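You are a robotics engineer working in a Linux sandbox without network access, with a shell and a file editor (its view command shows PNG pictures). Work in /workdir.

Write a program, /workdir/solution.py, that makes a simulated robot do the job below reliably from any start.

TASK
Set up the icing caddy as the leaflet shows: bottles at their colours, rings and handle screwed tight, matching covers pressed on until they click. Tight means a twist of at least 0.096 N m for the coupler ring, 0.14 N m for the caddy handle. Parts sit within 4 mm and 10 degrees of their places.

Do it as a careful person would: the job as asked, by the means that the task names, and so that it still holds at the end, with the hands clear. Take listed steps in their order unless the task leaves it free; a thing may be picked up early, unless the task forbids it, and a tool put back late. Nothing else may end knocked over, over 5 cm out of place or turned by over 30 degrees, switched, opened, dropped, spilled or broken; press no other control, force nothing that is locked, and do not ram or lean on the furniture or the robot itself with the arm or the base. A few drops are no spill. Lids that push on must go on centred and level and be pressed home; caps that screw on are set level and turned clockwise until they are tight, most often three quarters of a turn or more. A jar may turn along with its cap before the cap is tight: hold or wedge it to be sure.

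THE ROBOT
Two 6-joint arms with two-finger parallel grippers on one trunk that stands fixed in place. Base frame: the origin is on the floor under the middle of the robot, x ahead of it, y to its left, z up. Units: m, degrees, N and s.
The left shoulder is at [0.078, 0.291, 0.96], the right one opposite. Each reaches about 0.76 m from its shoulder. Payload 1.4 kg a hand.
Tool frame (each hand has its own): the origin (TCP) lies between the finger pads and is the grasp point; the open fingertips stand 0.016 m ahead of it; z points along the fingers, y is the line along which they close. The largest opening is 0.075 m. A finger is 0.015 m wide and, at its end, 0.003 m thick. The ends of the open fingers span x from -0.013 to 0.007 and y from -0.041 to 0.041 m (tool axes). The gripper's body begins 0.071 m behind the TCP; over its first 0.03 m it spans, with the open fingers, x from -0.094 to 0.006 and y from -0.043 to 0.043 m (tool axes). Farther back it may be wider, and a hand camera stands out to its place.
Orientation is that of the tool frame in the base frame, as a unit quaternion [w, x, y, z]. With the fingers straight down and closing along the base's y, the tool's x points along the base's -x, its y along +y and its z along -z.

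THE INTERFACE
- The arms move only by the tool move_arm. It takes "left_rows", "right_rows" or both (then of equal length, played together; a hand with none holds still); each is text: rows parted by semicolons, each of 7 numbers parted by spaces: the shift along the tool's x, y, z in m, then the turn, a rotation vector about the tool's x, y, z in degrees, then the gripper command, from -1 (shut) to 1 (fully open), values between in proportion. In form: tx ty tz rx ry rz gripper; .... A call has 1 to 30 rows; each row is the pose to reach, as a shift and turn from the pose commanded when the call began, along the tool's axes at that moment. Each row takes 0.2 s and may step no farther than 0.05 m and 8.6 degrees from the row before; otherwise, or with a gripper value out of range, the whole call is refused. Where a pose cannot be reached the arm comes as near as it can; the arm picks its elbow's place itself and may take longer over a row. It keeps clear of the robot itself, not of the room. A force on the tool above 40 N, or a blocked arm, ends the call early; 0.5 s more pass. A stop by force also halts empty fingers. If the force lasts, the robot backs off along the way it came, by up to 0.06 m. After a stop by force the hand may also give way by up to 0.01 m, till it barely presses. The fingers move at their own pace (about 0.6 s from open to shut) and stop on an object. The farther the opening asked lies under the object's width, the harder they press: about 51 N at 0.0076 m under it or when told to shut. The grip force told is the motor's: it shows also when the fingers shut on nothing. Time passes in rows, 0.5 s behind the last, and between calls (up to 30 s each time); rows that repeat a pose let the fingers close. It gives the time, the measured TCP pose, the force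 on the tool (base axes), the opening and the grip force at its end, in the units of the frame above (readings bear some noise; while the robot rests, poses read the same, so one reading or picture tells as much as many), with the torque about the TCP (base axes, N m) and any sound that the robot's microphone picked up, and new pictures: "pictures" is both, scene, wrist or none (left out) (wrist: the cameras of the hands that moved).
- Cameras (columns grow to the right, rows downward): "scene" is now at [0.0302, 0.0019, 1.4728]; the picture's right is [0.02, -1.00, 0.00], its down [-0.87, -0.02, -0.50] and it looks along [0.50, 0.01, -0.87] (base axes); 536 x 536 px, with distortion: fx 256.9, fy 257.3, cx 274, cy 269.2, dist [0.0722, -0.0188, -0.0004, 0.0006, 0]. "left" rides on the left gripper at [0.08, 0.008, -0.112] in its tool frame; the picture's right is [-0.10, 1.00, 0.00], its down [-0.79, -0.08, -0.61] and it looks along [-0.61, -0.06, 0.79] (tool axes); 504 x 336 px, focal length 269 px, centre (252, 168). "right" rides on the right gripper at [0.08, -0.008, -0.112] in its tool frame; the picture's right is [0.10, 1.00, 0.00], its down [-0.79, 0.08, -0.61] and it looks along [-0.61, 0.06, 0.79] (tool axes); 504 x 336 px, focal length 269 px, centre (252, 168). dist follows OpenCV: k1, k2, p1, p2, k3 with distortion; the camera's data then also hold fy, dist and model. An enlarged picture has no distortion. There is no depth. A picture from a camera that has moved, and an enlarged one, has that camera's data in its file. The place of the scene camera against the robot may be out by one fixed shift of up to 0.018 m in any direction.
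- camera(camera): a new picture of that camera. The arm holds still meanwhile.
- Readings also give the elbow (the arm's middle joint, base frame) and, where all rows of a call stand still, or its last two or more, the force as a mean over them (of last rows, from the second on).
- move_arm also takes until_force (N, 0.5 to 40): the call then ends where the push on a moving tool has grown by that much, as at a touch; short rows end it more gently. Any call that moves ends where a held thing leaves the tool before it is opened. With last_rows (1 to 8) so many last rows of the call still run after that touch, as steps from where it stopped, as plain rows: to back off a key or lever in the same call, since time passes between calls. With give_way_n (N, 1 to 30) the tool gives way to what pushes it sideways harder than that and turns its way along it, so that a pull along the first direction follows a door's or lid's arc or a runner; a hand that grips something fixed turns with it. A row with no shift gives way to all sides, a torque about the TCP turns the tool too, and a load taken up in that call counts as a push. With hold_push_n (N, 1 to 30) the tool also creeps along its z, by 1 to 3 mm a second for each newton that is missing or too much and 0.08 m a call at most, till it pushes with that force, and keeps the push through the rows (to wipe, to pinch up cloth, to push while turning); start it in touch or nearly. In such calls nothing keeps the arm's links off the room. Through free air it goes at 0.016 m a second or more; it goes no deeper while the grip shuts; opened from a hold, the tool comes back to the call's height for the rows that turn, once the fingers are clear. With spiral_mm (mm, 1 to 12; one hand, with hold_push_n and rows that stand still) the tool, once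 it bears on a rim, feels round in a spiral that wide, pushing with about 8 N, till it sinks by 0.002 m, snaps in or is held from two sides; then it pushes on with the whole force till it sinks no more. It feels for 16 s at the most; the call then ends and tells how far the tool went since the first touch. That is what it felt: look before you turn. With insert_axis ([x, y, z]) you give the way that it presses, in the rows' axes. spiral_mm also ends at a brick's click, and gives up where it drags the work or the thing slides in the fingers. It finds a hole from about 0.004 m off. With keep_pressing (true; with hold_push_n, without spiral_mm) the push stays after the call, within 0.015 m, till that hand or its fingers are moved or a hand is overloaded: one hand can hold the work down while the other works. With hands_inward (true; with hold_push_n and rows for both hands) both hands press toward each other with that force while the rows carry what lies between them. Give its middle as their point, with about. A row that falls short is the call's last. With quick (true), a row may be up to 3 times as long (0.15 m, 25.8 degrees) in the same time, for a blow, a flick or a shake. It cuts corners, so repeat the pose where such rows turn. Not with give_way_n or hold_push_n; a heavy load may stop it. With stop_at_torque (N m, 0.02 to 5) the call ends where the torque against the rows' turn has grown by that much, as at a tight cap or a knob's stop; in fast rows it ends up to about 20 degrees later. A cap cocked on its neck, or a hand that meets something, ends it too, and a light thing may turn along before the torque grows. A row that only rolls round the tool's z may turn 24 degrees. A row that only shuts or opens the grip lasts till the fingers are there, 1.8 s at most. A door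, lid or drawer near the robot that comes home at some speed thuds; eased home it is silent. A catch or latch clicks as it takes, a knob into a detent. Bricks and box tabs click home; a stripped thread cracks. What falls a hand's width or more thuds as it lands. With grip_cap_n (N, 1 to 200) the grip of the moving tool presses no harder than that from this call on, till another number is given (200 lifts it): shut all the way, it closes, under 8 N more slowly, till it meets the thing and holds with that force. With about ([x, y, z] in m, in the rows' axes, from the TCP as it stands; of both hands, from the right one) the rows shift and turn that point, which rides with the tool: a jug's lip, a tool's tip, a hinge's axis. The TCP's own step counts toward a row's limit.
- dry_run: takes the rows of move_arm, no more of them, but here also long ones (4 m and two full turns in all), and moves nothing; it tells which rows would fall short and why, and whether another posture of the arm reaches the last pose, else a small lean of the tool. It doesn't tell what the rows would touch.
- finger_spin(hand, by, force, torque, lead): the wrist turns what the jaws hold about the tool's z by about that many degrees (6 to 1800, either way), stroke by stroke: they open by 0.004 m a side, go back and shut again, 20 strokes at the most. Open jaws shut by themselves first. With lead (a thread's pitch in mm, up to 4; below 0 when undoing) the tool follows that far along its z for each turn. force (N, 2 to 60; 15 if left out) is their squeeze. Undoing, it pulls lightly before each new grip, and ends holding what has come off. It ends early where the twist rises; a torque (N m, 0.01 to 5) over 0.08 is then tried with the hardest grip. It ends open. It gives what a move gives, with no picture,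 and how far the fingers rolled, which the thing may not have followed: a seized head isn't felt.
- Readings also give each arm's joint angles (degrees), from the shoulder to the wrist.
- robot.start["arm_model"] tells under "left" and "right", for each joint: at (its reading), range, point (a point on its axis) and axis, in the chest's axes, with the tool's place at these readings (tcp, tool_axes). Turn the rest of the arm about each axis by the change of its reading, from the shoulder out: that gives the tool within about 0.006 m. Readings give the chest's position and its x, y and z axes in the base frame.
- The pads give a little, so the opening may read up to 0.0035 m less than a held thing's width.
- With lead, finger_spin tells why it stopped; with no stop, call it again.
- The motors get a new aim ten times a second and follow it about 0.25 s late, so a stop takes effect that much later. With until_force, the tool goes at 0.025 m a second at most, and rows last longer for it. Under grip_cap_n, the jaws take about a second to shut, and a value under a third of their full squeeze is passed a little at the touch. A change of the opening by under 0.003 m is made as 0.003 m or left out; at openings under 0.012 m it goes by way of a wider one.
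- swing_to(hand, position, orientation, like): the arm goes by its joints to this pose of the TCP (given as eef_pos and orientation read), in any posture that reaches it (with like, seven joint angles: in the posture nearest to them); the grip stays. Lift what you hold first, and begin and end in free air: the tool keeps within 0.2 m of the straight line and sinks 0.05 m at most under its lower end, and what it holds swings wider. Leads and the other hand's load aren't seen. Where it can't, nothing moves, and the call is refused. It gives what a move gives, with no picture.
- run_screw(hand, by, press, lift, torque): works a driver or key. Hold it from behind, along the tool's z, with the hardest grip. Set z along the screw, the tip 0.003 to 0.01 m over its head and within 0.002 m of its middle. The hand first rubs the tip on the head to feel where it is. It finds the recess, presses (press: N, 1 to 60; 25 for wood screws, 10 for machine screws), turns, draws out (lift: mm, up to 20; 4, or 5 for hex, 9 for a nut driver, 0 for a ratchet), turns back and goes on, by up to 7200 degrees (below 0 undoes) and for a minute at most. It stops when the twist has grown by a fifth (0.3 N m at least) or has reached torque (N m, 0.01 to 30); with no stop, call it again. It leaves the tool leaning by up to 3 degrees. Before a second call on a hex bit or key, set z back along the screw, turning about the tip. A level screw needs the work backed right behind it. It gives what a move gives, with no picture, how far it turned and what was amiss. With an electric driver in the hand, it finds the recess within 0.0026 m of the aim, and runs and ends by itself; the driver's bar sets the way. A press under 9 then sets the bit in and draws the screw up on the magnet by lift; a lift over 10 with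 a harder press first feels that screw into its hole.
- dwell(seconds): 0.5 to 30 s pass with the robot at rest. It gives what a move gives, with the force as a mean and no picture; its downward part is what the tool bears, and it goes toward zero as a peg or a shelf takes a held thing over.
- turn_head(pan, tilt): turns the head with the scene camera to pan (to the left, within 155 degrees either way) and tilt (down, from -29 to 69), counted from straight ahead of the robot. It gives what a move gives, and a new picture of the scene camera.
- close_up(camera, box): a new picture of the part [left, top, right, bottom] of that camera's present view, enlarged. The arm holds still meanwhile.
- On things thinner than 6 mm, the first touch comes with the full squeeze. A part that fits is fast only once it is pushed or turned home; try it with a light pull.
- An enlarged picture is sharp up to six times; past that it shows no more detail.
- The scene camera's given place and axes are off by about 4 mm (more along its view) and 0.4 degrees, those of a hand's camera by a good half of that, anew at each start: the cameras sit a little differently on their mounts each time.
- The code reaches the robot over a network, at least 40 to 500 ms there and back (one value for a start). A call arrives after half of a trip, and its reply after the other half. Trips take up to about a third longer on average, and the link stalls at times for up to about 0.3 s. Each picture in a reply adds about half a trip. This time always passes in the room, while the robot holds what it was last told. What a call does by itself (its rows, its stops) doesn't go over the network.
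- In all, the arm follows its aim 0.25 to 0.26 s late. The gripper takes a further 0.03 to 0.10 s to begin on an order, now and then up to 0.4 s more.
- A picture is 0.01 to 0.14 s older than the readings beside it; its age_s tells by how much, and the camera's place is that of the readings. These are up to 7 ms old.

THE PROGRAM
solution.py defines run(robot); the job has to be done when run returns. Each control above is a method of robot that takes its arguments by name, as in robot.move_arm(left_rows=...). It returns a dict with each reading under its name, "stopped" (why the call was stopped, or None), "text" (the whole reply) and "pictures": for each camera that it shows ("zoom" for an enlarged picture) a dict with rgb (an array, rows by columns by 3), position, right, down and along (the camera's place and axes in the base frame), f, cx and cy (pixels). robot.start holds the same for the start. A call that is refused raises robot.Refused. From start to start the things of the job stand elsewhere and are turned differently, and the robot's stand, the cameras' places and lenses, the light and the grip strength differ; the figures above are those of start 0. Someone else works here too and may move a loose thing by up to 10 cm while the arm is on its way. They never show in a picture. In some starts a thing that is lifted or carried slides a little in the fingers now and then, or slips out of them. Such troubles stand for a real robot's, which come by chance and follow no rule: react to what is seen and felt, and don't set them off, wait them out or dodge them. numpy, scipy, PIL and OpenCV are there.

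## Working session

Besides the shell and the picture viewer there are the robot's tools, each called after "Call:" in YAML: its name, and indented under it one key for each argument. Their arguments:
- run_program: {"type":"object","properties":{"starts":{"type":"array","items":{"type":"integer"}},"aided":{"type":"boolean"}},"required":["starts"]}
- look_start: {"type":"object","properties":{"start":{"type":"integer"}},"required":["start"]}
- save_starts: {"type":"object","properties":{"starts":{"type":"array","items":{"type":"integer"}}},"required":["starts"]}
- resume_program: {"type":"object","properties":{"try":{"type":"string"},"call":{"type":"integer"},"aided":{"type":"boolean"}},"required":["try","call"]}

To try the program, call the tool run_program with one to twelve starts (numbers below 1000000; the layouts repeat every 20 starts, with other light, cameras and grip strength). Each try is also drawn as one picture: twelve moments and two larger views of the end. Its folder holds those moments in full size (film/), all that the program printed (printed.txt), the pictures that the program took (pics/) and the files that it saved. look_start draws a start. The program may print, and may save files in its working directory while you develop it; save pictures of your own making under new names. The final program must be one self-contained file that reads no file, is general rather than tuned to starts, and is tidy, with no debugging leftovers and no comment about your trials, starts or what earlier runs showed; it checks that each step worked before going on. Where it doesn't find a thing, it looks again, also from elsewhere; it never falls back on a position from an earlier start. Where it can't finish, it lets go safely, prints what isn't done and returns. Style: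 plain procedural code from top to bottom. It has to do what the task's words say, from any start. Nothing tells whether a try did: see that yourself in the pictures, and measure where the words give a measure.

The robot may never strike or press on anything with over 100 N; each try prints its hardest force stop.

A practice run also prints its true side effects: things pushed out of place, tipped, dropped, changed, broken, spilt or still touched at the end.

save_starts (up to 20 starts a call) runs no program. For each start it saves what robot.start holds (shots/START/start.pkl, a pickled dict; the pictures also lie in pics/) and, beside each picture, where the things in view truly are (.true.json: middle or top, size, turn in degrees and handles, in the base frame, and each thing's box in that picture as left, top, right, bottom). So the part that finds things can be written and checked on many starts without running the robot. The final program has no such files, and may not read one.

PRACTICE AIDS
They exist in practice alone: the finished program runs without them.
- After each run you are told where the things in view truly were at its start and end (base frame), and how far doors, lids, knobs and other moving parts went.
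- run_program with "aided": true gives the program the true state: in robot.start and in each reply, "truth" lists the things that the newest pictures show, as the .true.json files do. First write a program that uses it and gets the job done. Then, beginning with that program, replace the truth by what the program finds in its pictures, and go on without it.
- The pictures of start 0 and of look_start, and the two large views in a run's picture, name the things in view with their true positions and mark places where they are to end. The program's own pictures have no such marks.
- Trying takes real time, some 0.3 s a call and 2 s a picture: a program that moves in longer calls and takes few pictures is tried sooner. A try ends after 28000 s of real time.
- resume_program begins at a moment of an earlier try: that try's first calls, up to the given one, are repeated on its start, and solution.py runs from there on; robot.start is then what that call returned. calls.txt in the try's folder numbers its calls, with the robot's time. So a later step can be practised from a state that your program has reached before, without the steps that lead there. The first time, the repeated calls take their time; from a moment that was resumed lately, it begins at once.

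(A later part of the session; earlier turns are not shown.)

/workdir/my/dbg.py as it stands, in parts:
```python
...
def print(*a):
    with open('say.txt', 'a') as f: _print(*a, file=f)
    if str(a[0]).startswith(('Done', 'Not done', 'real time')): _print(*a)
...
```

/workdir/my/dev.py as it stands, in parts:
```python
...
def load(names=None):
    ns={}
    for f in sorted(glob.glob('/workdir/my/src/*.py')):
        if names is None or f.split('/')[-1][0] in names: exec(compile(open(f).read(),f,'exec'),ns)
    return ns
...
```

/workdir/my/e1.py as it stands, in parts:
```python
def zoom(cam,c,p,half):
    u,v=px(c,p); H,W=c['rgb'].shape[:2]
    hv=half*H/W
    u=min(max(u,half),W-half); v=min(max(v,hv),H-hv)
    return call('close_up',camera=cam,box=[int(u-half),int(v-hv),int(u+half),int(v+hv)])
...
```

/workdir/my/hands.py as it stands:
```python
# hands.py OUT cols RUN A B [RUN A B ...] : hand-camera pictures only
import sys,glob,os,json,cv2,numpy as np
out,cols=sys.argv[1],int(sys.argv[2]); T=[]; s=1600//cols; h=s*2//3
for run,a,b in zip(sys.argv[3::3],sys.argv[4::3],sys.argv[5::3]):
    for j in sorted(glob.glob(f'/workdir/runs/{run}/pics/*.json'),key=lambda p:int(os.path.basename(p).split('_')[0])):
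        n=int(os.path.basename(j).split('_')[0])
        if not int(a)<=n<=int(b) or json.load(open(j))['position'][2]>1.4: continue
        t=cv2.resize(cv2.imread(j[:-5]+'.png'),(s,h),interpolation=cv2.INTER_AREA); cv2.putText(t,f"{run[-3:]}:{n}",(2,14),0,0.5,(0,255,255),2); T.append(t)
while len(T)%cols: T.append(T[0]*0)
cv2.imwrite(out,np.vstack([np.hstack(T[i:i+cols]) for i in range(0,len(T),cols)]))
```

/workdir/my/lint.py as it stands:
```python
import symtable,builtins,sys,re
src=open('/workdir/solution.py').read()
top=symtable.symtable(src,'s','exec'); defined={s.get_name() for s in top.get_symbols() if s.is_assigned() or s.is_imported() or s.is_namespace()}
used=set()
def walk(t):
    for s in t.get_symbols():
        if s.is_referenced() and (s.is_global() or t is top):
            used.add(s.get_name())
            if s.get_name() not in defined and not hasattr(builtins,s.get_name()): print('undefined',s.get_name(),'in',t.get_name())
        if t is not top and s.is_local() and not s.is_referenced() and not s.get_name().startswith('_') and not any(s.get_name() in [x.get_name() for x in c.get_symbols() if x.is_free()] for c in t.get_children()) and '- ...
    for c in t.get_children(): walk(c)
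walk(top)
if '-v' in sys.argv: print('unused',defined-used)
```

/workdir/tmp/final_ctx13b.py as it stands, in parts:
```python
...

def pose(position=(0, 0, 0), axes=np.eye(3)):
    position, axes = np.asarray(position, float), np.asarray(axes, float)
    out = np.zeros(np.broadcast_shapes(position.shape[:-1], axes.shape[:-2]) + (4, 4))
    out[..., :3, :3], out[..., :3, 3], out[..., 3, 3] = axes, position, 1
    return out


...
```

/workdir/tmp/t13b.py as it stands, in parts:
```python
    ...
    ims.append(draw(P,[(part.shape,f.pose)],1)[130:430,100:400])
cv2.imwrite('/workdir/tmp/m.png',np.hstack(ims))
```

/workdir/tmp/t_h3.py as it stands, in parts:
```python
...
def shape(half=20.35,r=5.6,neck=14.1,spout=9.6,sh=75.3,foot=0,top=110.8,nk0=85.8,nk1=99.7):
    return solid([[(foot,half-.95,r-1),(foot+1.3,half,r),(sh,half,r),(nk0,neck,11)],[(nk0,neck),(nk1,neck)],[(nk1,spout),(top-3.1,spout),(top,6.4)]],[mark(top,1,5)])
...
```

Call:
run_program:
  starts: [412,413,414,415,416,417,418,419,420,421,422,423]
  aided: false

```text
start 412: the program ran to its end; ended at 3719 s after 1518 calls; force stops 0; side effects: none; picture: runs/043_start412/film.png
truly, at the start (base frame, m): red icing bottle middle [0.425, 0.13, 0.821], turned -90.0 degrees; icing tip middle [0.415, -0.15, 0.785], turned -90.0 degrees; yellow icing bottle middle [0.677, 0.173, 0.782], turned -162.0 degrees; icing tip middle [0.611, -0.231, 0.785], turned 83.0 degrees; green icing bottle middle [0.53, 0.13, 0.821], turned -90.0 degrees; icing tip middle [0.319, -0.307, 0.773], turned -29.0 degrees; blue icing bottle middle [0.425, 0.21, 0.821], turned -90.0 degrees; icing tip middle [0.323, -0.245, 0.773], turned -104.0 degrees; coupler ring middle [0.485, -0.15, 0.774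], turned -90.0 degrees; red tip cover middle [0.534, -0.272, 0.781], turned 100.0 degrees; coupler ring middle [0.485, -0.21, 0.774], turned -90.0 degrees; yellow tip cover middle [0.711, -0.218, 0.77], turned -19.0 degrees; coupler ring middle [0.485, -0.27, 0.774], turned -90.0 degrees; green tip cover middle [0.555, -0.33, 0.786], turned -90.0 degrees; coupler ring middle [0.485, -0.33, 0.774], turned -90.0 degrees; blue tip cover middle [0.555, -0.21, 0.786], turned -90.0 degrees
truly, at the end (base frame, m): red icing bottle middle [0.515, 0.02, 0.829], turned -90.0 degrees; icing tip middle [0.431, 0.021, 0.893], turned -32.0 degrees; yellow icing bottle middle [0.515, -0.062, 0.829], turned 179.0 degrees; icing tip middle [0.431, -0.063, 0.893], turned 105.0 degrees; green icing bottle middle [0.431, 0.021, 0.829], turned 180.0 degrees; blue icing bottle middle [0.431, -0.063, 0.829], turned -91.0 degrees; tip brush middle [0.406, -0.021, 0.828], turned -106.0 degrees; coupler ring middle [0.515, 0.02, 0.87], turned -45.0 degrees; red tip cover middle [0.515, 0.02, 0.899], turned -150.0 degrees; coupler ring middle [0.515, -0.062, 0.87], turned -17.0 degrees; yellow tip cover middle [0.515, -0.061, 0.899], turned 136.0 degrees; coupler ring middle [0.431, -0.063, 0.87], turned -31.0 degrees; green tip cover middle [0.431, 0.021, 0.899], turned -45.0 degrees; coupler ring middle [0.431, 0.021, 0.87], turned -1.0 degrees; blue tip cover middle [0.431, -0.063, 0.899], turned -75.0 degrees; caddy handle middle [0.474, -0.021, 0.88], turned -165.0 degrees
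Setback: something is in the way of the right hand.
Setback: the tip lies otherwise than it seemed.
Done.

start 413: the program ran to its end; ended at 3343 s after 1499 calls; force stops 0; side effects: none; picture: runs/043_start413/film.png
truly, at the start (base frame, m): red icing bottle middle [0.425, 0.13, 0.821], turned -90.0 degrees; icing tip middle [0.333, -0.18, 0.764], turned 81.0 degrees; yellow icing bottle middle [0.53, 0.21, 0.821], turned -90.0 degrees; icing tip middle [0.605, -0.218, 0.785], turned -83.0 degrees; green icing bottle middle [0.53, 0.13, 0.821], turned -90.0 degrees; icing tip middle [0.427, -0.204, 0.785], turned 9.0 degrees; blue icing bottle middle [0.33, 0.209, 0.809], turned 104.0 degrees; icing tip middle [0.34, -0.243, 0.773], turned -142.0 degrees; coupler ring middle [0.485, -0.15, 0.774], turned -90.0 degrees; red tip cover middle [0.555, -0.27, 0.786], turned -90.0 degrees; coupler ring middle [0.485, -0.21, 0.774], turned -90.0 degrees; yellow tip cover middle [0.593, -0.121, 0.781], turned -168.0 degrees; coupler ring middle [0.485, -0.27, 0.774], turned -90.0 degrees; green tip cover middle [0.604, -0.292, 0.781], turned 73.0 degrees; coupler ring middle [0.485, -0.33, 0.774], turned -90.0 degrees; blue tip cover middle [0.545, -0.182, 0.781], turned -77.0 degrees
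truly, at the end (base frame, m): red icing bottle middle [0.516, 0.021, 0.829], turned -91.0 degrees; icing tip middle [0.432, -0.062, 0.893], turned 2.0 degrees; yellow icing bottle middle [0.516, -0.062, 0.829], turned -91.0 degrees; icing tip middle [0.432, 0.022, 0.893], turned -45.0 degrees; green icing bottle middle [0.432, 0.021, 0.829], turned 180.0 degrees; icing tip middle [0.516, -0.061, 0.893], turned 44.0 degrees; blue icing bottle middle [0.432, -0.062, 0.829], turned 88.0 degrees; tip brush middle [0.406, -0.021, 0.828], turned -105.0 degrees; coupler ring middle [0.432, -0.062, 0.87], turned -62.0 degrees; red tip cover middle [0.515, 0.021, 0.899], turned -60.0 degrees; coupler ring middle [0.432, 0.021, 0.87], turned -15.0 degrees; yellow tip cover middle [0.516, -0.061, 0.899], turned 164.0 degrees; coupler ring middle [0.516, 0.021, 0.87], turned -18.0 degrees; green tip cover middle [0.432, 0.022, 0.899], turned -135.0 degrees; coupler ring middle [0.516, -0.062, 0.87], turned -17.0 degrees; blue tip cover middle [0.432, -0.062, 0.899], turned -149.0 degrees
Setback: the yellow cover does not go on its seat.
Setback: the yellow cover lies otherwise than it seemed.
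Done.

start 414: the program ran to its end; ended at 3490 s after 1612 calls; force stops 0; side effects: none; picture: runs/043_start414/film.png
truly, at the start (base frame, m): red icing bottle middle [0.293, 0.047, 0.774], turned 104.0 degrees; icing tip middle [0.398, -0.227, 0.785], turned -160.0 degrees; yellow icing bottle middle [0.53, 0.16, 0.821], turned -90.0 degrees; icing tip middle [0.618, -0.256, 0.785], turned -168.0 degrees; green icing bottle middle [0.53, 0.08, 0.821], turned -90.0 degrees; icing tip middle [0.57, -0.324, 0.785], turned -103.0 degrees; blue icing bottle middle [0.283, 0.14, 0.78], turned 90.0 degrees; icing tip middle [0.319, -0.308, 0.773], turned 161.0 degrees; tip brush middle [0.53, 0.23, 0.82], turned -90.0 degrees; coupler ring middle [0.485, -0.2, 0.774], turned -90.0 degrees; red tip cover middle [0.696, -0.26, 0.769], turned 45.0 degrees; coupler ring middle [0.485, -0.26, 0.774], turned -90.0 degrees; yellow tip cover middle [0.604, -0.145, 0.781], turned -55.0 degrees; coupler ring middle [0.485, -0.32, 0.774], turned -90.0 degrees; green tip cover middle [0.555, -0.38, 0.786], turned -90.0 degrees; coupler ring middle [0.485, -0.38, 0.774], turned -90.0 degrees
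truly, at the end (base frame, m): red icing bottle middle [0.516, -0.029, 0.829], turned -92.0 degrees; yellow icing bottle middle [0.515, -0.113, 0.829], turned -2.0 degrees; icing tip middle [0.431, -0.113, 0.893], turned -138.0 degrees; green icing bottle middle [0.431, -0.03, 0.829], turned 180.0 degrees; blue icing bottle middle [0.432, -0.113, 0.829], turned 87.0 degrees; tip brush middle [0.406, -0.07, 0.828], turned -106.0 degrees; coupler ring middle [0.516, -0.029, 0.87], turned -47.0 degrees; red tip cover middle [0.516, -0.029, 0.899], turned 112.0 degrees; coupler ring middle [0.515, -0.113, 0.87], turned -17.0 degrees; yellow tip cover middle [0.515, -0.113, 0.899], turned -139.0 degrees; coupler ring middle [0.431, -0.03, 0.87], turned -1.0 degrees; green tip cover middle [0.432, -0.029, 0.899], turned -45.0 degrees; coupler ring middle [0.432, -0.113, 0.87], turned -18.0 degrees; blue tip cover middle [0.431, -0.113, 0.899], turned 173.0 degrees; caddy handle middle [0.474, -0.071, 0.88], turned -120.0 degrees
Setback: the red cover lies badly in the fingers.
Setback: a move is out of reach.
Done.

start 415: the program ran to its end; ended at 3565 s after 1644 calls; force stops 0; side effects: none; picture: runs/043_start415/film.png
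truly, at the start (base frame, m): red icing bottle middle [0.425, 0.13, 0.821], turned -90.0 degrees; icing tip middle [0.355, -0.067, 0.773], turned -166.0 degrees; yellow icing bottle middle [0.53, 0.21, 0.821], turned -90.0 degrees; icing tip middle [0.653, -0.065, 0.773], turned -50.0 degrees; green icing bottle middle [0.53, 0.13, 0.821], turned -90.0 degrees; icing tip middle [0.382, -0.228, 0.785], turned -43.0 degrees; blue icing bottle middle [0.425, 0.21, 0.821], turned -90.0 degrees; icing tip middle [0.607, -0.196, 0.785], turned 121.0 degrees; tip brush middle [0.53, 0.28, 0.82], turned -90.0 degrees; coupler ring middle [0.485, -0.15, 0.774], turned -90.0 degrees; red tip cover middle [0.78, -0.277, 0.77], turned 167.0 degrees; coupler ring middle [0.485, -0.21, 0.774], turned -90.0 degrees; yellow tip cover middle [0.555, -0.15, 0.786], turned -90.0 degrees; coupler ring middle [0.485, -0.27, 0.774], turned -90.0 degrees; green tip cover middle [0.558, -0.292, 0.781], turned 166.0 degrees; coupler ring middle [0.485, -0.33, 0.774], turned -90.0 degrees
truly, at the end (base frame, m): red icing bottle middle [0.517, 0.021, 0.829], turned -91.0 degrees; yellow icing bottle middle [0.516, -0.063, 0.829], turned -91.0 degrees; icing tip middle [0.432, -0.062, 0.893], turned -54.0 degrees; green icing bottle middle [0.432, 0.022, 0.829], turned 178.0 degrees; blue icing bottle middle [0.433, -0.063, 0.829], turned 178.0 degrees; tip brush middle [0.407, -0.02, 0.828], turned -135.0 degrees; coupler ring middle [0.432, 0.022, 0.87], turned -17.0 degrees; red tip cover middle [0.516, 0.021, 0.899], turned 166.0 degrees; coupler ring middle [0.433, -0.063, 0.87], turned -32.0 degrees; yellow tip cover middle [0.515, -0.063, 0.899], turned -75.0 degrees; coupler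 ring middle [0.516, -0.063, 0.87], turned -31.0 degrees; green tip cover middle [0.432, 0.022, 0.899], turned 150.0 degrees; coupler ring middle [0.517, 0.021, 0.87], turned -1.0 degrees; blue tip cover middle [0.432, -0.062, 0.899], turned 129.0 degrees; caddy handle middle [0.475, -0.021, 0.88], turned 135.0 degrees
Setback: no grip reaches the red cover yet.
Setback: no grip reaches the red cover yet.
Setback: no grip reaches the red cover yet.
Setback: no grip reaches the red cover yet.
Setback: no grip reaches the red cover yet.
Setback: the green cover lies badly in the fingers.
Setback: the red cover lies otherwise than it seemed.
Setback: the red cover lies otherwise than it seemed.
Setback: the red cover does not go on its seat.
Done.

start 416: the program ran to its end; ended at 3117 s after 1450 calls; force stops 0; side effects: none; picture: runs/043_start416/film.png
truly, at the start (base frame, m): red icing bottle middle [0.292, 0.124, 0.774], turned 87.0 degrees; icing tip middle [0.425, -0.176, 0.785], turned 11.0 degrees; yellow icing bottle middle [0.53, 0.21, 0.821], turned -90.0 degrees; icing tip middle [0.611, -0.158, 0.785], turned -54.0 degrees; green icing bottle middle [0.53, 0.13, 0.821], turned -90.0 degrees; icing tip middle [0.32, -0.305, 0.773], turned 101.0 degrees; blue icing bottle middle [0.271, 0.199, 0.774], turned -10.0 degrees; icing tip middle [0.415, -0.33, 0.785], turned -90.0 degrees; coupler ring middle [0.485, -0.15, 0.774], turned -90.0 degrees; red tip cover middle [0.541, -0.258, 0.781], turned 86.0 degrees; coupler ring middle [0.485, -0.21, 0.774], turned -90.0 degrees; yellow tip cover middle [0.594, -0.103, 0.781], turned -139.0 degrees; coupler ring middle [0.47, -0.272, 0.774], turned 76.0 degrees; green tip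 cover middle [0.608, -0.308, 0.781], turned 0.0 degrees; coupler ring middle [0.485, -0.33, 0.774], turned -90.0 degrees; blue tip cover middle [0.555, -0.21, 0.786], turned -90.0 degrees
truly, at the end (base frame, m): red icing bottle middle [0.515, 0.022, 0.829], turned -91.0 degrees; icing tip middle [0.431, -0.062, 0.893], turned 12.0 degrees; yellow icing bottle middle [0.515, -0.061, 0.829], turned -90.0 degrees; green icing bottle middle [0.432, 0.022, 0.829], turned 177.0 degrees; blue icing bottle middle [0.431, -0.062, 0.829], turned 89.0 degrees; tip brush middle [0.406, -0.02, 0.828], turned -135.0 degrees; coupler ring middle [0.431, -0.062, 0.87], turned -32.0 degrees; red tip cover middle [0.515, 0.022, 0.899], turned -149.0 degrees; coupler ring middle [0.432, 0.022, 0.87], turned -19.0 degrees; yellow tip cover middle [0.514, -0.061, 0.899], turned 149.0 degrees; coupler ring middle [0.515, 0.022, 0.87], turned 135.0 degrees; green tip cover middle [0.432, 0.023, 0.899], turned 148.0 degrees; coupler ring middle [0.515, -0.061, 0.87], turned 1.0 degrees; blue tip cover middle [0.431, -0.062, 0.899], turned -75.0 degrees; caddy handle middle [0.474, -0.02, 0.88], turned 142.0 degrees
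Setback: the tip is not where it was.
Done.

start 417: the program ran to its end; ended at 2796 s after 1361 calls; force stops 0; side effects: none; picture: runs/043_start417/film.png
truly, at the start (base frame, m): red icing bottle middle [0.425, 0.23, 0.821], turned -90.0 degrees; icing tip middle [0.35, 0.148, 0.773], turned -29.0 degrees; yellow icing bottle middle [0.645, 0.293, 0.809], turned 102.0 degrees; icing tip middle [0.333, -0.149, 0.773], turned 98.0 degrees; green icing bottle middle [0.6, 0.159, 0.821], turned 0.0 degrees; icing tip middle [0.556, -0.04, 0.785], turned -4.0 degrees; blue icing bottle middle [0.425, 0.31, 0.821], turned -90.0 degrees; icing tip middle [0.618, -0.209, 0.785], turned -21.0 degrees; coupler ring middle [0.485, -0.05, 0.774], turned -90.0 degrees; red tip cover middle [0.544, -0.178, 0.781], turned -84.0 degrees; coupler ring middle [0.485, -0.11, 0.774], turned -90.0 degrees; yellow tip cover middle [0.699, -0.037, 0.769], turned -177.0 degrees; coupler ring middle [0.485, -0.17, 0.774], turned -90.0 degrees; green tip cover middle [0.555, -0.23, 0.786], turned -90.0 degrees; coupler ring middle [0.485, -0.23, 0.774], turned -90.0 degrees; blue tip cover middle [0.543, -0.094, 0.781], turned 119.0 degrees
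truly, at the end (base frame, m): red icing bottle middle [0.515, 0.122, 0.829], turned -91.0 degrees; icing tip middle [0.514, 0.038, 0.893], turned -53.0 degrees; yellow icing bottle middle [0.515, 0.038, 0.829], turned 88.0 degrees; green icing bottle middle [0.432, 0.122, 0.829], turned -90.0 degrees; icing tip middle [0.431, 0.122, 0.893], turned 31.0 degrees; blue icing bottle middle [0.431, 0.038, 0.829], turned 179.0 degrees; icing tip middle [0.431, 0.038, 0.893], turned 10.0 degrees; tip brush middle [0.406, 0.08, 0.828], turned -91.0 degrees; coupler ring middle [0.431, 0.038, 0.87], turned -91.0 degrees; red tip cover middle [0.515, 0.122, 0.899], turned -133.0 degrees; coupler ring middle [0.432, 0.122, 0.87], turned -88.0 degrees; yellow tip cover middle [0.514, 0.038, 0.899], turned -69.0 degrees; coupler ring middle [0.515, 0.038, 0.87], turned -89.0 degrees; green tip cover middle [0.431, 0.122, 0.899], turned -60.0 degrees; coupler ring middle [0.515, 0.122, 0.87], turned -61.0 degrees; blue tip cover middle [0.431, 0.038, 0.899], turned -150.0 degrees
Setback: no grip reaches the yellow cover yet.
Setback: no grip reaches the yellow cover yet.
Setback: no grip reaches the yellow cover yet.
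Setback: no grip reaches the yellow cover yet.
Setback: no grip reaches the yellow cover yet.
Setback: the yellow cover lies otherwise than it seemed.
Done.

start 418: the program ran to its end; ended at 3375 s after 1481 calls; force stops 0; side effects: none; picture: runs/043_start418/film.png
truly, at the start (base frame, m): red icing bottle middle [0.425, 0.03, 0.821], turned -90.0 degrees; icing tip middle [0.415, -0.25, 0.785], turned -90.0 degrees; yellow icing bottle middle [0.53, 0.11, 0.821], turned -90.0 degrees; icing tip middle [0.66, -0.236, 0.764], turned 71.0 degrees; green icing bottle middle [0.53, 0.03, 0.821], turned -90.0 degrees; icing tip middle [0.329, -0.293, 0.773], turned 177.0 degrees; blue icing bottle middle [0.31, 0.098, 0.809], turned -159.0 degrees; icing tip middle [0.641, -0.309, 0.773], turned 30.0 degrees; tip brush middle [0.53, 0.18, 0.82], turned -90.0 degrees; coupler ring middle [0.485, -0.25, 0.774], turned -90.0 degrees; red tip cover middle [0.552, -0.353, 0.781], turned -84.0 degrees; coupler ring middle [0.456, -0.313, 0.774], turned -48.0 degrees; yellow tip cover middle [0.597, -0.181, 0.781], turned 171.0 degrees; coupler ring middle [0.485, -0.37, 0.774], turned -90.0 degrees; green tip cover middle [0.555, -0.43, 0.786], turned -90.0 degrees; coupler ring middle [0.485, -0.43, 0.774], turned -90.0 degrees
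truly, at the end (base frame, m): red icing bottle middle [0.516, -0.078, 0.829], turned -92.0 degrees; yellow icing bottle middle [0.516, -0.162, 0.829], turned -92.0 degrees; green icing bottle middle [0.431, -0.079, 0.829], turned 180.0 degrees; blue icing bottle middle [0.432, -0.162, 0.829], turned 178.0 degrees; tip brush middle [0.406, -0.12, 0.828], turned -120.0 degrees; coupler ring middle [0.516, -0.162, 0.87], turned -48.0 degrees; red tip cover middle [0.516, -0.079, 0.899], turned 135.0 degrees; coupler ring middle [0.516, -0.078, 0.87], turned 27.0 degrees; yellow tip cover middle [0.516, -0.162, 0.899], turned 157.0 degrees; coupler ring middle [0.431, -0.079, 0.87], turned 0.0 degrees; green tip cover middle [0.432, -0.08, 0.899], turned -45.0 degrees; coupler ring middle [0.432, -0.162, 0.87], turned -17.0 degrees; blue tip cover middle [0.432, -0.162, 0.899], turned 127.0 degrees; caddy handle middle [0.474, -0.12, 0.88], turned 103.0 degrees
Done.

start 419: the program ran to its end; ended at 2912 s after 1420 calls; force stops 0; side effects: none; picture: runs/043_start419/film.png
truly, at the start (base frame, m): red icing bottle middle [0.425, 0.13, 0.821], turned -90.0 degrees; icing tip middle [0.34, -0.154, 0.764], turned 102.0 degrees; yellow icing bottle middle [0.53, 0.21, 0.821], turned -90.0 degrees; icing tip middle [0.645, -0.077, 0.773], turned 92.0 degrees; green icing bottle middle [0.648, 0.122, 0.809], turned 80.0 degrees; icing tip middle [0.415, -0.27, 0.785], turned -90.0 degrees; blue icing bottle middle [0.425, 0.21, 0.821], turned -90.0 degrees; icing tip middle [0.342, -0.266, 0.773], turned -134.0 degrees; coupler ring middle [0.485, -0.15, 0.774], turned -90.0 degrees; red tip cover middle [0.647, -0.247, 0.769],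 turned 118.0 degrees; coupler ring middle [0.505, -0.22, 0.774], turned 93.0 degrees; yellow tip cover middle [0.654, -0.188, 0.769], turned -109.0 degrees; coupler ring middle [0.485, -0.27, 0.774], turned -90.0 degrees; green tip cover middle [0.555, -0.33, 0.786], turned -90.0 degrees; coupler ring middle [0.485, -0.33, 0.774], turned -90.0 degrees; blue tip cover middle [0.555, -0.21, 0.786], turned -90.0 degrees
truly, at the end (base frame, m): red icing bottle middle [0.515, 0.021, 0.829], turned -90.0 degrees; icing tip middle [0.431, -0.063, 0.893], turned -157.0 degrees; yellow icing bottle middle [0.515, -0.062, 0.829], turned -90.0 degrees; green icing bottle middle [0.431, 0.021, 0.829], turned -2.0 degrees; blue icing bottle middle [0.431, -0.063, 0.829], turned -90.0 degrees; tip brush middle [0.406, -0.02, 0.828], turned -106.0 degrees; coupler ring middle [0.515, 0.021, 0.87], turned -60.0 degrees; red tip cover middle [0.515, 0.02, 0.899], turned 173.0 degrees; coupler ring middle [0.431, -0.063, 0.87], turned 152.0 degrees; yellow tip cover middle [0.514, -0.061, 0.899], turned -119.0 degrees; coupler ring middle [0.515, -0.062, 0.87], turned -15.0 degrees; green tip cover middle [0.432, 0.021, 0.899], turned -45.0 degrees; coupler ring middle [0.431, 0.021, 0.87], turned -3.0 degrees; blue tip cover middle [0.431, -0.063, 0.899], turned -75.0 degrees; caddy handle middle [0.474, -0.021, 0.88], turned -150.0 degrees
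Done.

start 420: the program ran to its end; ended at 3246 s after 1448 calls; force stops 0; side effects: none; picture: runs/043_start420/film.png
truly, at the start (base frame, m): red icing bottle middle [0.289, 0.105, 0.774], turned -170.0 degrees; icing tip middle [0.4, -0.177, 0.785], turned 156.0 degrees; yellow icing bottle middle [0.53, 0.21, 0.821], turned -90.0 degrees; icing tip middle [0.638, -0.114, 0.773], turned 88.0 degrees; green icing bottle middle [0.53, 0.13, 0.821], turned -90.0 degrees; icing tip middle [0.321, -0.237, 0.773], turned 104.0 degrees; blue icing bottle middle [0.335, 0.194, 0.809], turned 139.0 degrees; icing tip middle [0.32, -0.324, 0.773], turned 49.0 degrees; coupler ring middle [0.485, -0.15, 0.774], turned -90.0 degrees; red tip cover middle [0.602, -0.302, 0.781], turned 0.0 degrees; coupler ring middle [0.494, -0.2, 0.774], turned 175.0 degrees; yellow tip cover middle [0.586, -0.16, 0.781], turned 103.0 degrees; coupler ring middle [0.485, -0.27, 0.774], turned -90.0 degrees; green tip cover middle [0.555, -0.33, 0.786], turned -90.0 degrees; coupler ring middle [0.485, -0.33, 0.774], turned -90.0 degrees; blue tip cover middle [0.687, -0.223, 0.769], turned 177.0 degrees
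truly, at the end (base frame, m): red icing bottle middle [0.516, 0.023, 0.829], turned 179.0 degrees; icing tip middle [0.431, 0.021, 0.893], turned -174.0 degrees; yellow icing bottle middle [0.516, -0.062, 0.829], turned -92.0 degrees; green icing bottle middle [0.432, 0.022, 0.829], turned 178.0 degrees; blue icing bottle middle [0.432, -0.062, 0.829], turned 177.0 degrees; tip brush middle [0.406, -0.02, 0.828], turned -135.0 degrees; coupler ring middle [0.432, 0.022, 0.87], turned -46.0 degrees; red tip cover middle [0.516, 0.023, 0.899], turned 145.0 degrees; coupler ring middle [0.432, -0.062, 0.87], turned -124.0 degrees; yellow tip cover middle [0.515, -0.062, 0.899], turned 171.0 degrees; coupler ring middle [0.516, -0.062, 0.87], turned -31.0 degrees; green tip cover middle [0.431, 0.021, 0.899], turned -45.0 degrees; coupler ring middle [0.516, 0.023, 0.87], turned -16.0 degrees; blue tip cover middle [0.432, -0.063, 0.899], turned -28.0 degrees; caddy handle middle [0.474, -0.02, 0.88], turned 111.0 degrees
Setback: the blue cover lies otherwise than it seemed.
Setback: the handle slipped out of the fingers.
Done.

start 421: the program ran to its end; ended at 3000 s after 1449 calls; force stops 0; side effects: none; picture: runs/043_start421/film.png
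truly, at the start (base frame, m): red icing bottle middle [0.425, 0.18, 0.821], turned -90.0 degrees; icing tip middle [0.36, -0.034, 0.773], turned -61.0 degrees; yellow icing bottle middle [0.685, 0.203, 0.802], turned -10.0 degrees; icing tip middle [0.437, -0.245, 0.785], turned 68.0 degrees; green icing bottle middle [0.53, 0.18, 0.821], turned -90.0 degrees; icing tip middle [0.662, -0.021, 0.764], turned -93.0 degrees; blue icing bottle middle [0.425, 0.26, 0.821], turned -90.0 degrees; icing tip middle [0.36, -0.208, 0.773], turned -161.0 degrees; coupler ring middle [0.485, -0.1, 0.774], turned -90.0 degrees; red tip cover middle [0.555, -0.22, 0.786], turned -90.0 degrees; coupler ring middle [0.501, -0.16, 0.774], turned 54.0 degrees; yellow tip cover middle [0.619, -0.127, 0.781], turned 0.0 degrees; coupler ring middle [0.485, -0.22, 0.774], turned -90.0 degrees; green tip cover middle [0.555, -0.28, 0.786], turned -90.0 degrees; coupler ring middle [0.485, -0.28, 0.774], turned -90.0 degrees; blue tip cover middle [0.607, -0.196, 0.781], turned 57.0 degrees
truly, at the end (base frame, m): red icing bottle middle [0.516, 0.071, 0.829], turned -92.0 degrees; icing tip middle [0.516, -0.013, 0.893], turned -65.0 degrees; yellow icing bottle middle [0.516, -0.012, 0.829], turned -2.0 degrees; green icing bottle middle [0.432, 0.072, 0.829], turned 177.0 degrees; blue icing bottle middle [0.432, -0.012, 0.829], turned -93.0 degrees; tip brush middle [0.407, 0.03, 0.828], turned -90.0 degrees; coupler ring middle [0.516, -0.012, 0.87], turned -54.0 degrees; red tip cover middle [0.516, 0.072, 0.899], turned -60.0 degrees; coupler ring middle [0.432, 0.072, 0.87], turned 109.0 degrees; yellow tip cover middle [0.516, -0.013, 0.899], turned -94.0 degrees; coupler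 ring middle [0.432, -0.012, 0.87], turned -77.0 degrees; green tip cover middle [0.433, 0.072, 0.899], turned -46.0 degrees; coupler ring middle [0.516, 0.071, 0.87], turned 12.0 degrees; blue tip cover middle [0.433, -0.012, 0.899], turned -75.0 degrees; caddy handle middle [0.474, 0.03, 0.88], turned -120.0 degrees
Setback: the ring is not where it was.
Done.

start 422: the program ran to its end; ended at 3334 s after 1429 calls; force stops 0; side effects: none; picture: runs/043_start422/film.png
truly, at the start (base frame, m): red icing bottle middle [0.425, 0.23, 0.821], turned -90.0 degrees; icing tip middle [0.343, 0.246, 0.764], turned 103.0 degrees; yellow icing bottle middle [0.53, 0.31, 0.821], turned -90.0 degrees; icing tip middle [0.365, -0.159, 0.773], turned -152.0 degrees; green icing bottle middle [0.53, 0.23, 0.821], turned -90.0 degrees; icing tip middle [0.414, -0.091, 0.785], turned -90.0 degrees; blue icing bottle middle [0.425, 0.31, 0.821], turned -90.0 degrees; icing tip middle [0.32, -0.129, 0.773], turned -87.0 degrees; coupler ring middle [0.485, -0.05, 0.774], turned -90.0 degrees; red tip cover middle [0.555, -0.17, 0.786], turned -90.0 degrees; coupler ring middle [0.485, -0.11, 0.774], turned -90.0 degrees; yellow tip cover middle [0.596, -0.048, 0.781], turned 127.0 degrees; coupler ring middle [0.485, -0.17, 0.774], turned -90.0 degrees; green tip cover middle [0.657, -0.176, 0.769], turned 75.0 degrees; coupler ring middle [0.485, -0.23, 0.774], turned -90.0 degrees; blue tip cover middle [0.642, -0.142, 0.769], turned 97.0 degrees
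truly, at the end (base frame, m): red icing bottle middle [0.515, 0.121, 0.829], turned -91.0 degrees; icing tip middle [0.432, 0.121, 0.893], turned -114.0 degrees; yellow icing bottle middle [0.515, 0.037, 0.829], turned -92.0 degrees; green icing bottle middle [0.432, 0.121, 0.829], turned 179.0 degrees; icing tip middle [0.516, 0.037, 0.893], turned -72.0 degrees; blue icing bottle middle [0.431, 0.037, 0.829], turned 180.0 degrees; tip brush middle [0.406, 0.08, 0.828], turned -120.0 degrees; coupler ring middle [0.432, 0.121, 0.87], turned -90.0 degrees; red tip cover middle [0.515, 0.12, 0.899], turned -60.0 degrees; coupler ring middle [0.431, 0.037, 0.87], turned -74.0 degrees; yellow tip cover middle [0.516, 0.037, 0.899], turned 150.0 degrees; coupler ring middle [0.515, 0.037, 0.87], turned -91.0 degrees; green tip cover middle [0.432, 0.121, 0.899], turned 76.0 degrees; coupler ring middle [0.515, 0.121, 0.87], turned -76.0 degrees; blue tip cover middle [0.431, 0.037, 0.899], turned -142.0 degrees; caddy handle middle [0.474, 0.08, 0.88], turned 150.0 degrees
Setback: the tip is not where it was.
Done.

start 423: the program ran to its end; ended at 3076 s after 1430 calls; force stops 0; side effects: none; picture: runs/043_start423/film.png
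truly, at the start (base frame, m): red icing bottle middle [0.425, 0.13, 0.821], turned -90.0 degrees; icing tip middle [0.415, -0.15, 0.785], turned -90.0 degrees; yellow icing bottle middle [0.731, 0.248, 0.774], turned 153.0 degrees; icing tip middle [0.392, -0.282, 0.785], turned 8.0 degrees; green icing bottle middle [0.67, 0.073, 0.796], turned 77.0 degrees; icing tip middle [0.343, -0.263, 0.773], turned 157.0 degrees; blue icing bottle middle [0.425, 0.21, 0.821], turned -90.0 degrees; icing tip middle [0.324, -0.196, 0.773], turned 178.0 degrees; coupler ring middle [0.485, -0.15, 0.774], turned -90.0 degrees; red tip cover middle [0.575, -0.272, 0.781], turned 92.0 degrees; coupler ring middle [0.501, -0.207, 0.774], turned -24.0 degrees; yellow tip cover middle [0.663, -0.096, 0.77], turned -53.0 degrees; coupler ring middle [0.46, -0.268, 0.774], turned -17.0 degrees; green tip cover middle [0.555, -0.33, 0.786], turned -90.0 degrees; coupler ring middle [0.485, -0.33, 0.774], turned -90.0 degrees; blue tip cover middle [0.6, -0.191, 0.781], turned -78.0 degrees
truly, at the end (base frame, m): red icing bottle middle [0.516, 0.021, 0.829], turned -91.0 degrees; icing tip middle [0.432, -0.063, 0.893], turned -80.0 degrees; yellow icing bottle middle [0.516, -0.063, 0.829], turned 87.0 degrees; green icing bottle middle [0.432, 0.021, 0.829], turned -2.0 degrees; blue icing bottle middle [0.432, -0.063, 0.829], turned 177.0 degrees; icing tip middle [0.516, 0.021, 0.893], turned -153.0 degrees; tip brush middle [0.406, -0.021, 0.828], turned -106.0 degrees; coupler ring middle [0.432, 0.021, 0.87], turned -17.0 degrees; red tip cover middle [0.516, 0.021, 0.899], turned -150.0 degrees; coupler ring middle [0.432, -0.063, 0.87], turned 53.0 degrees; yellow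 tip cover middle [0.517, -0.063, 0.899], turned 160.0 degrees; coupler ring middle [0.516, 0.021, 0.87], turned 57.0 degrees; green tip cover middle [0.432, 0.021, 0.899], turned -45.0 degrees; coupler ring middle [0.516, -0.063, 0.87], turned -3.0 degrees; blue tip cover middle [0.432, -0.063, 0.899], turned -67.0 degrees; caddy handle middle [0.474, -0.021, 0.88], turned -91.0 degrees
Setback: the yellow bottle lies otherwise than it seemed.
Done.
```

```bash
cd /workdir && cmp solution.py tmp/final_ctx13b.py && cmp solution.py runs/043_start412/solution.py && python3 - <<'EOF'
import glob,os,json,cv2,numpy as np
def num(p): return int(os.path.basename(p).split('_')[0])
ends,tips=[],[]
for s in range(412,424):
    run=f'/workdir/runs/043_start{s}'
    im=cv2.imread(sorted(glob.glob(run+'/film/*.png'))[-1]); h,w=im.shape[:2]
    t=cv2.resize(im[int(h*.35):int(h*.72),int(w*.24):int(w*.80)],(400,264),interpolation=cv2.INTER_CUBIC)
    cv2.putText(t,str(s),(4,18),0,0.6,(0,255,255),2); ends.append(t)
    best=None
    for j in sorted(glob.glob(run+'/pics/*zoom.json'),key=num):
        d=json.load(open(j))
        if d['position'][2]>1.4 and 1300<d['f']<1560: best=(best or [])+[j]
    print(s,len(best or []),end='; ')
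cv2.imwrite('/workdir/tmp/ends.png',np.vstack([np.hstack(ends[i:i+4]) for i in range(0,12,4)]))
EOF
python3 my/hands.py tmp/sheet.png 8 043_start413 1500 1600 043_start417 1360 1500 043_start420 1240 1380
```

```text
412 24; 413 37; 414 0; 415 43; 416 34; 417 34; 418 0; 419 5; 420 0; 421 34; 422 0; 423 0; 
```

View /workdir/tmp/ends.png

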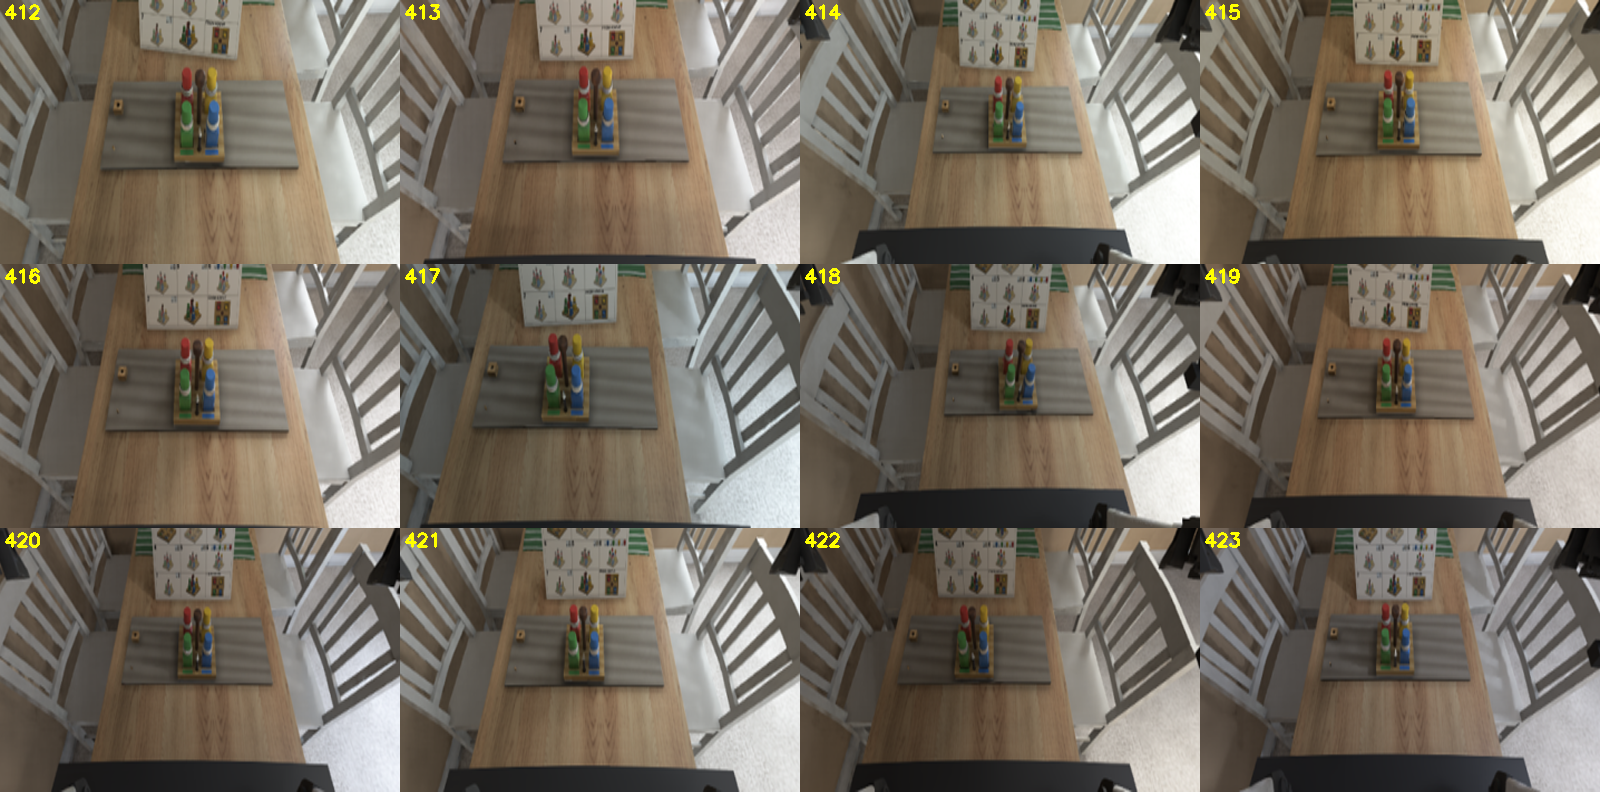

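View /workdir/tmp/sheet.png

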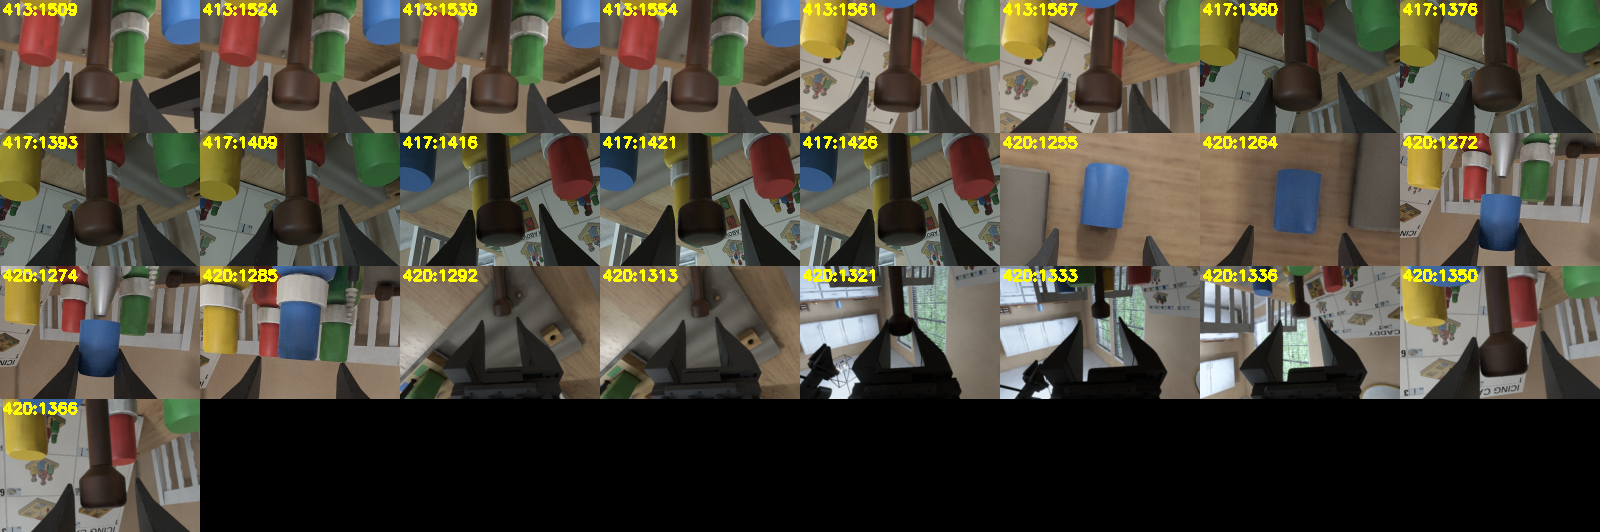

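```bash
cd /workdir && python3 my/lint.py; grep -nE "open\(|pickle|truth|imwrite|\b(say|note|tell|checkpoint)\(" solution.py; grep -niE "#.*(trial|start [0-9]|run [0-9]|earlier|todo|debug)" solution.py; grep -n "print(" solution.py; grep -n "in the way of" -B12 solution.py | head -40; python3 - <<'EOF'
import glob,cv2,numpy as np
T=[]
for f in sorted(glob.glob('/workdir/runs/043_start412/film/*.png')):
    im=cv2.imread(f); h,w=im.shape[:2]
    t=cv2.resize(im[int(h*.2):int(h*.68),int(w*.24):int(w*.80)],(400,343),interpolation=cv2.INTER_CUBIC); cv2.putText(t,f.split('/')[-1],(4,18),0,0.6,(0,255,255),2); T.append(t)
cv2.imwrite('/workdir/tmp/m.png',np.vstack([np.hstack(T[i:i+4]) for i in range(0,12,4)]))
EOF
```

```text
2036:        print(f"Setback: {trouble}.")
2094:    print("Not done: " + ", ".join(names) if todo else "Done.")
2101:        print("Not done: nothing is set up, as the caddy could not be found or measured.")
592-
593-
594-def glide(arm, tool, step=6 * MM, **options):
595-    trace(arm, line(tool_of(arm), tool, step), **options)
596-
597-
598-def reach(arm, tool, within=1.2 * MM):
599-    """Glides to a pose in free air and trims the aim by what is left over."""
600-    for _ in range(3):
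601-        glide(arm, tool)
602-        rest = (tool - tool_of(arm))[:3, 3]
603-        if norm(rest) > 9 * MM:
604:            raise Hindered(f"something is in the way of the {arm.side} hand")
```

View /workdir/tmp/m.png

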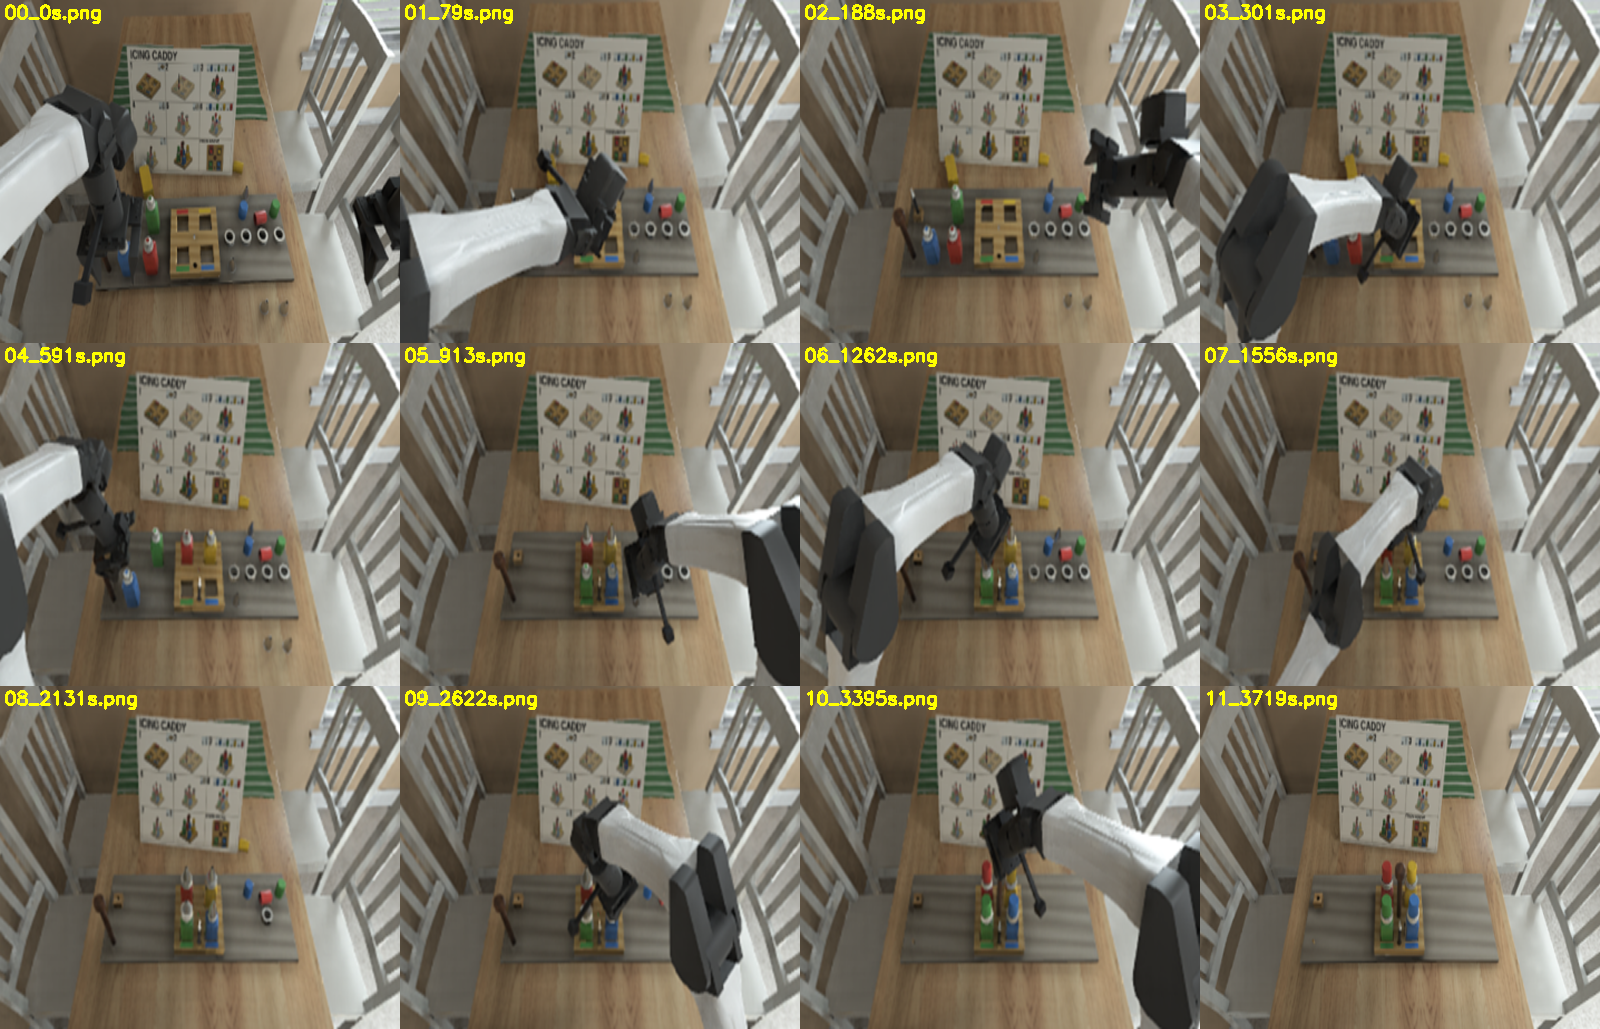

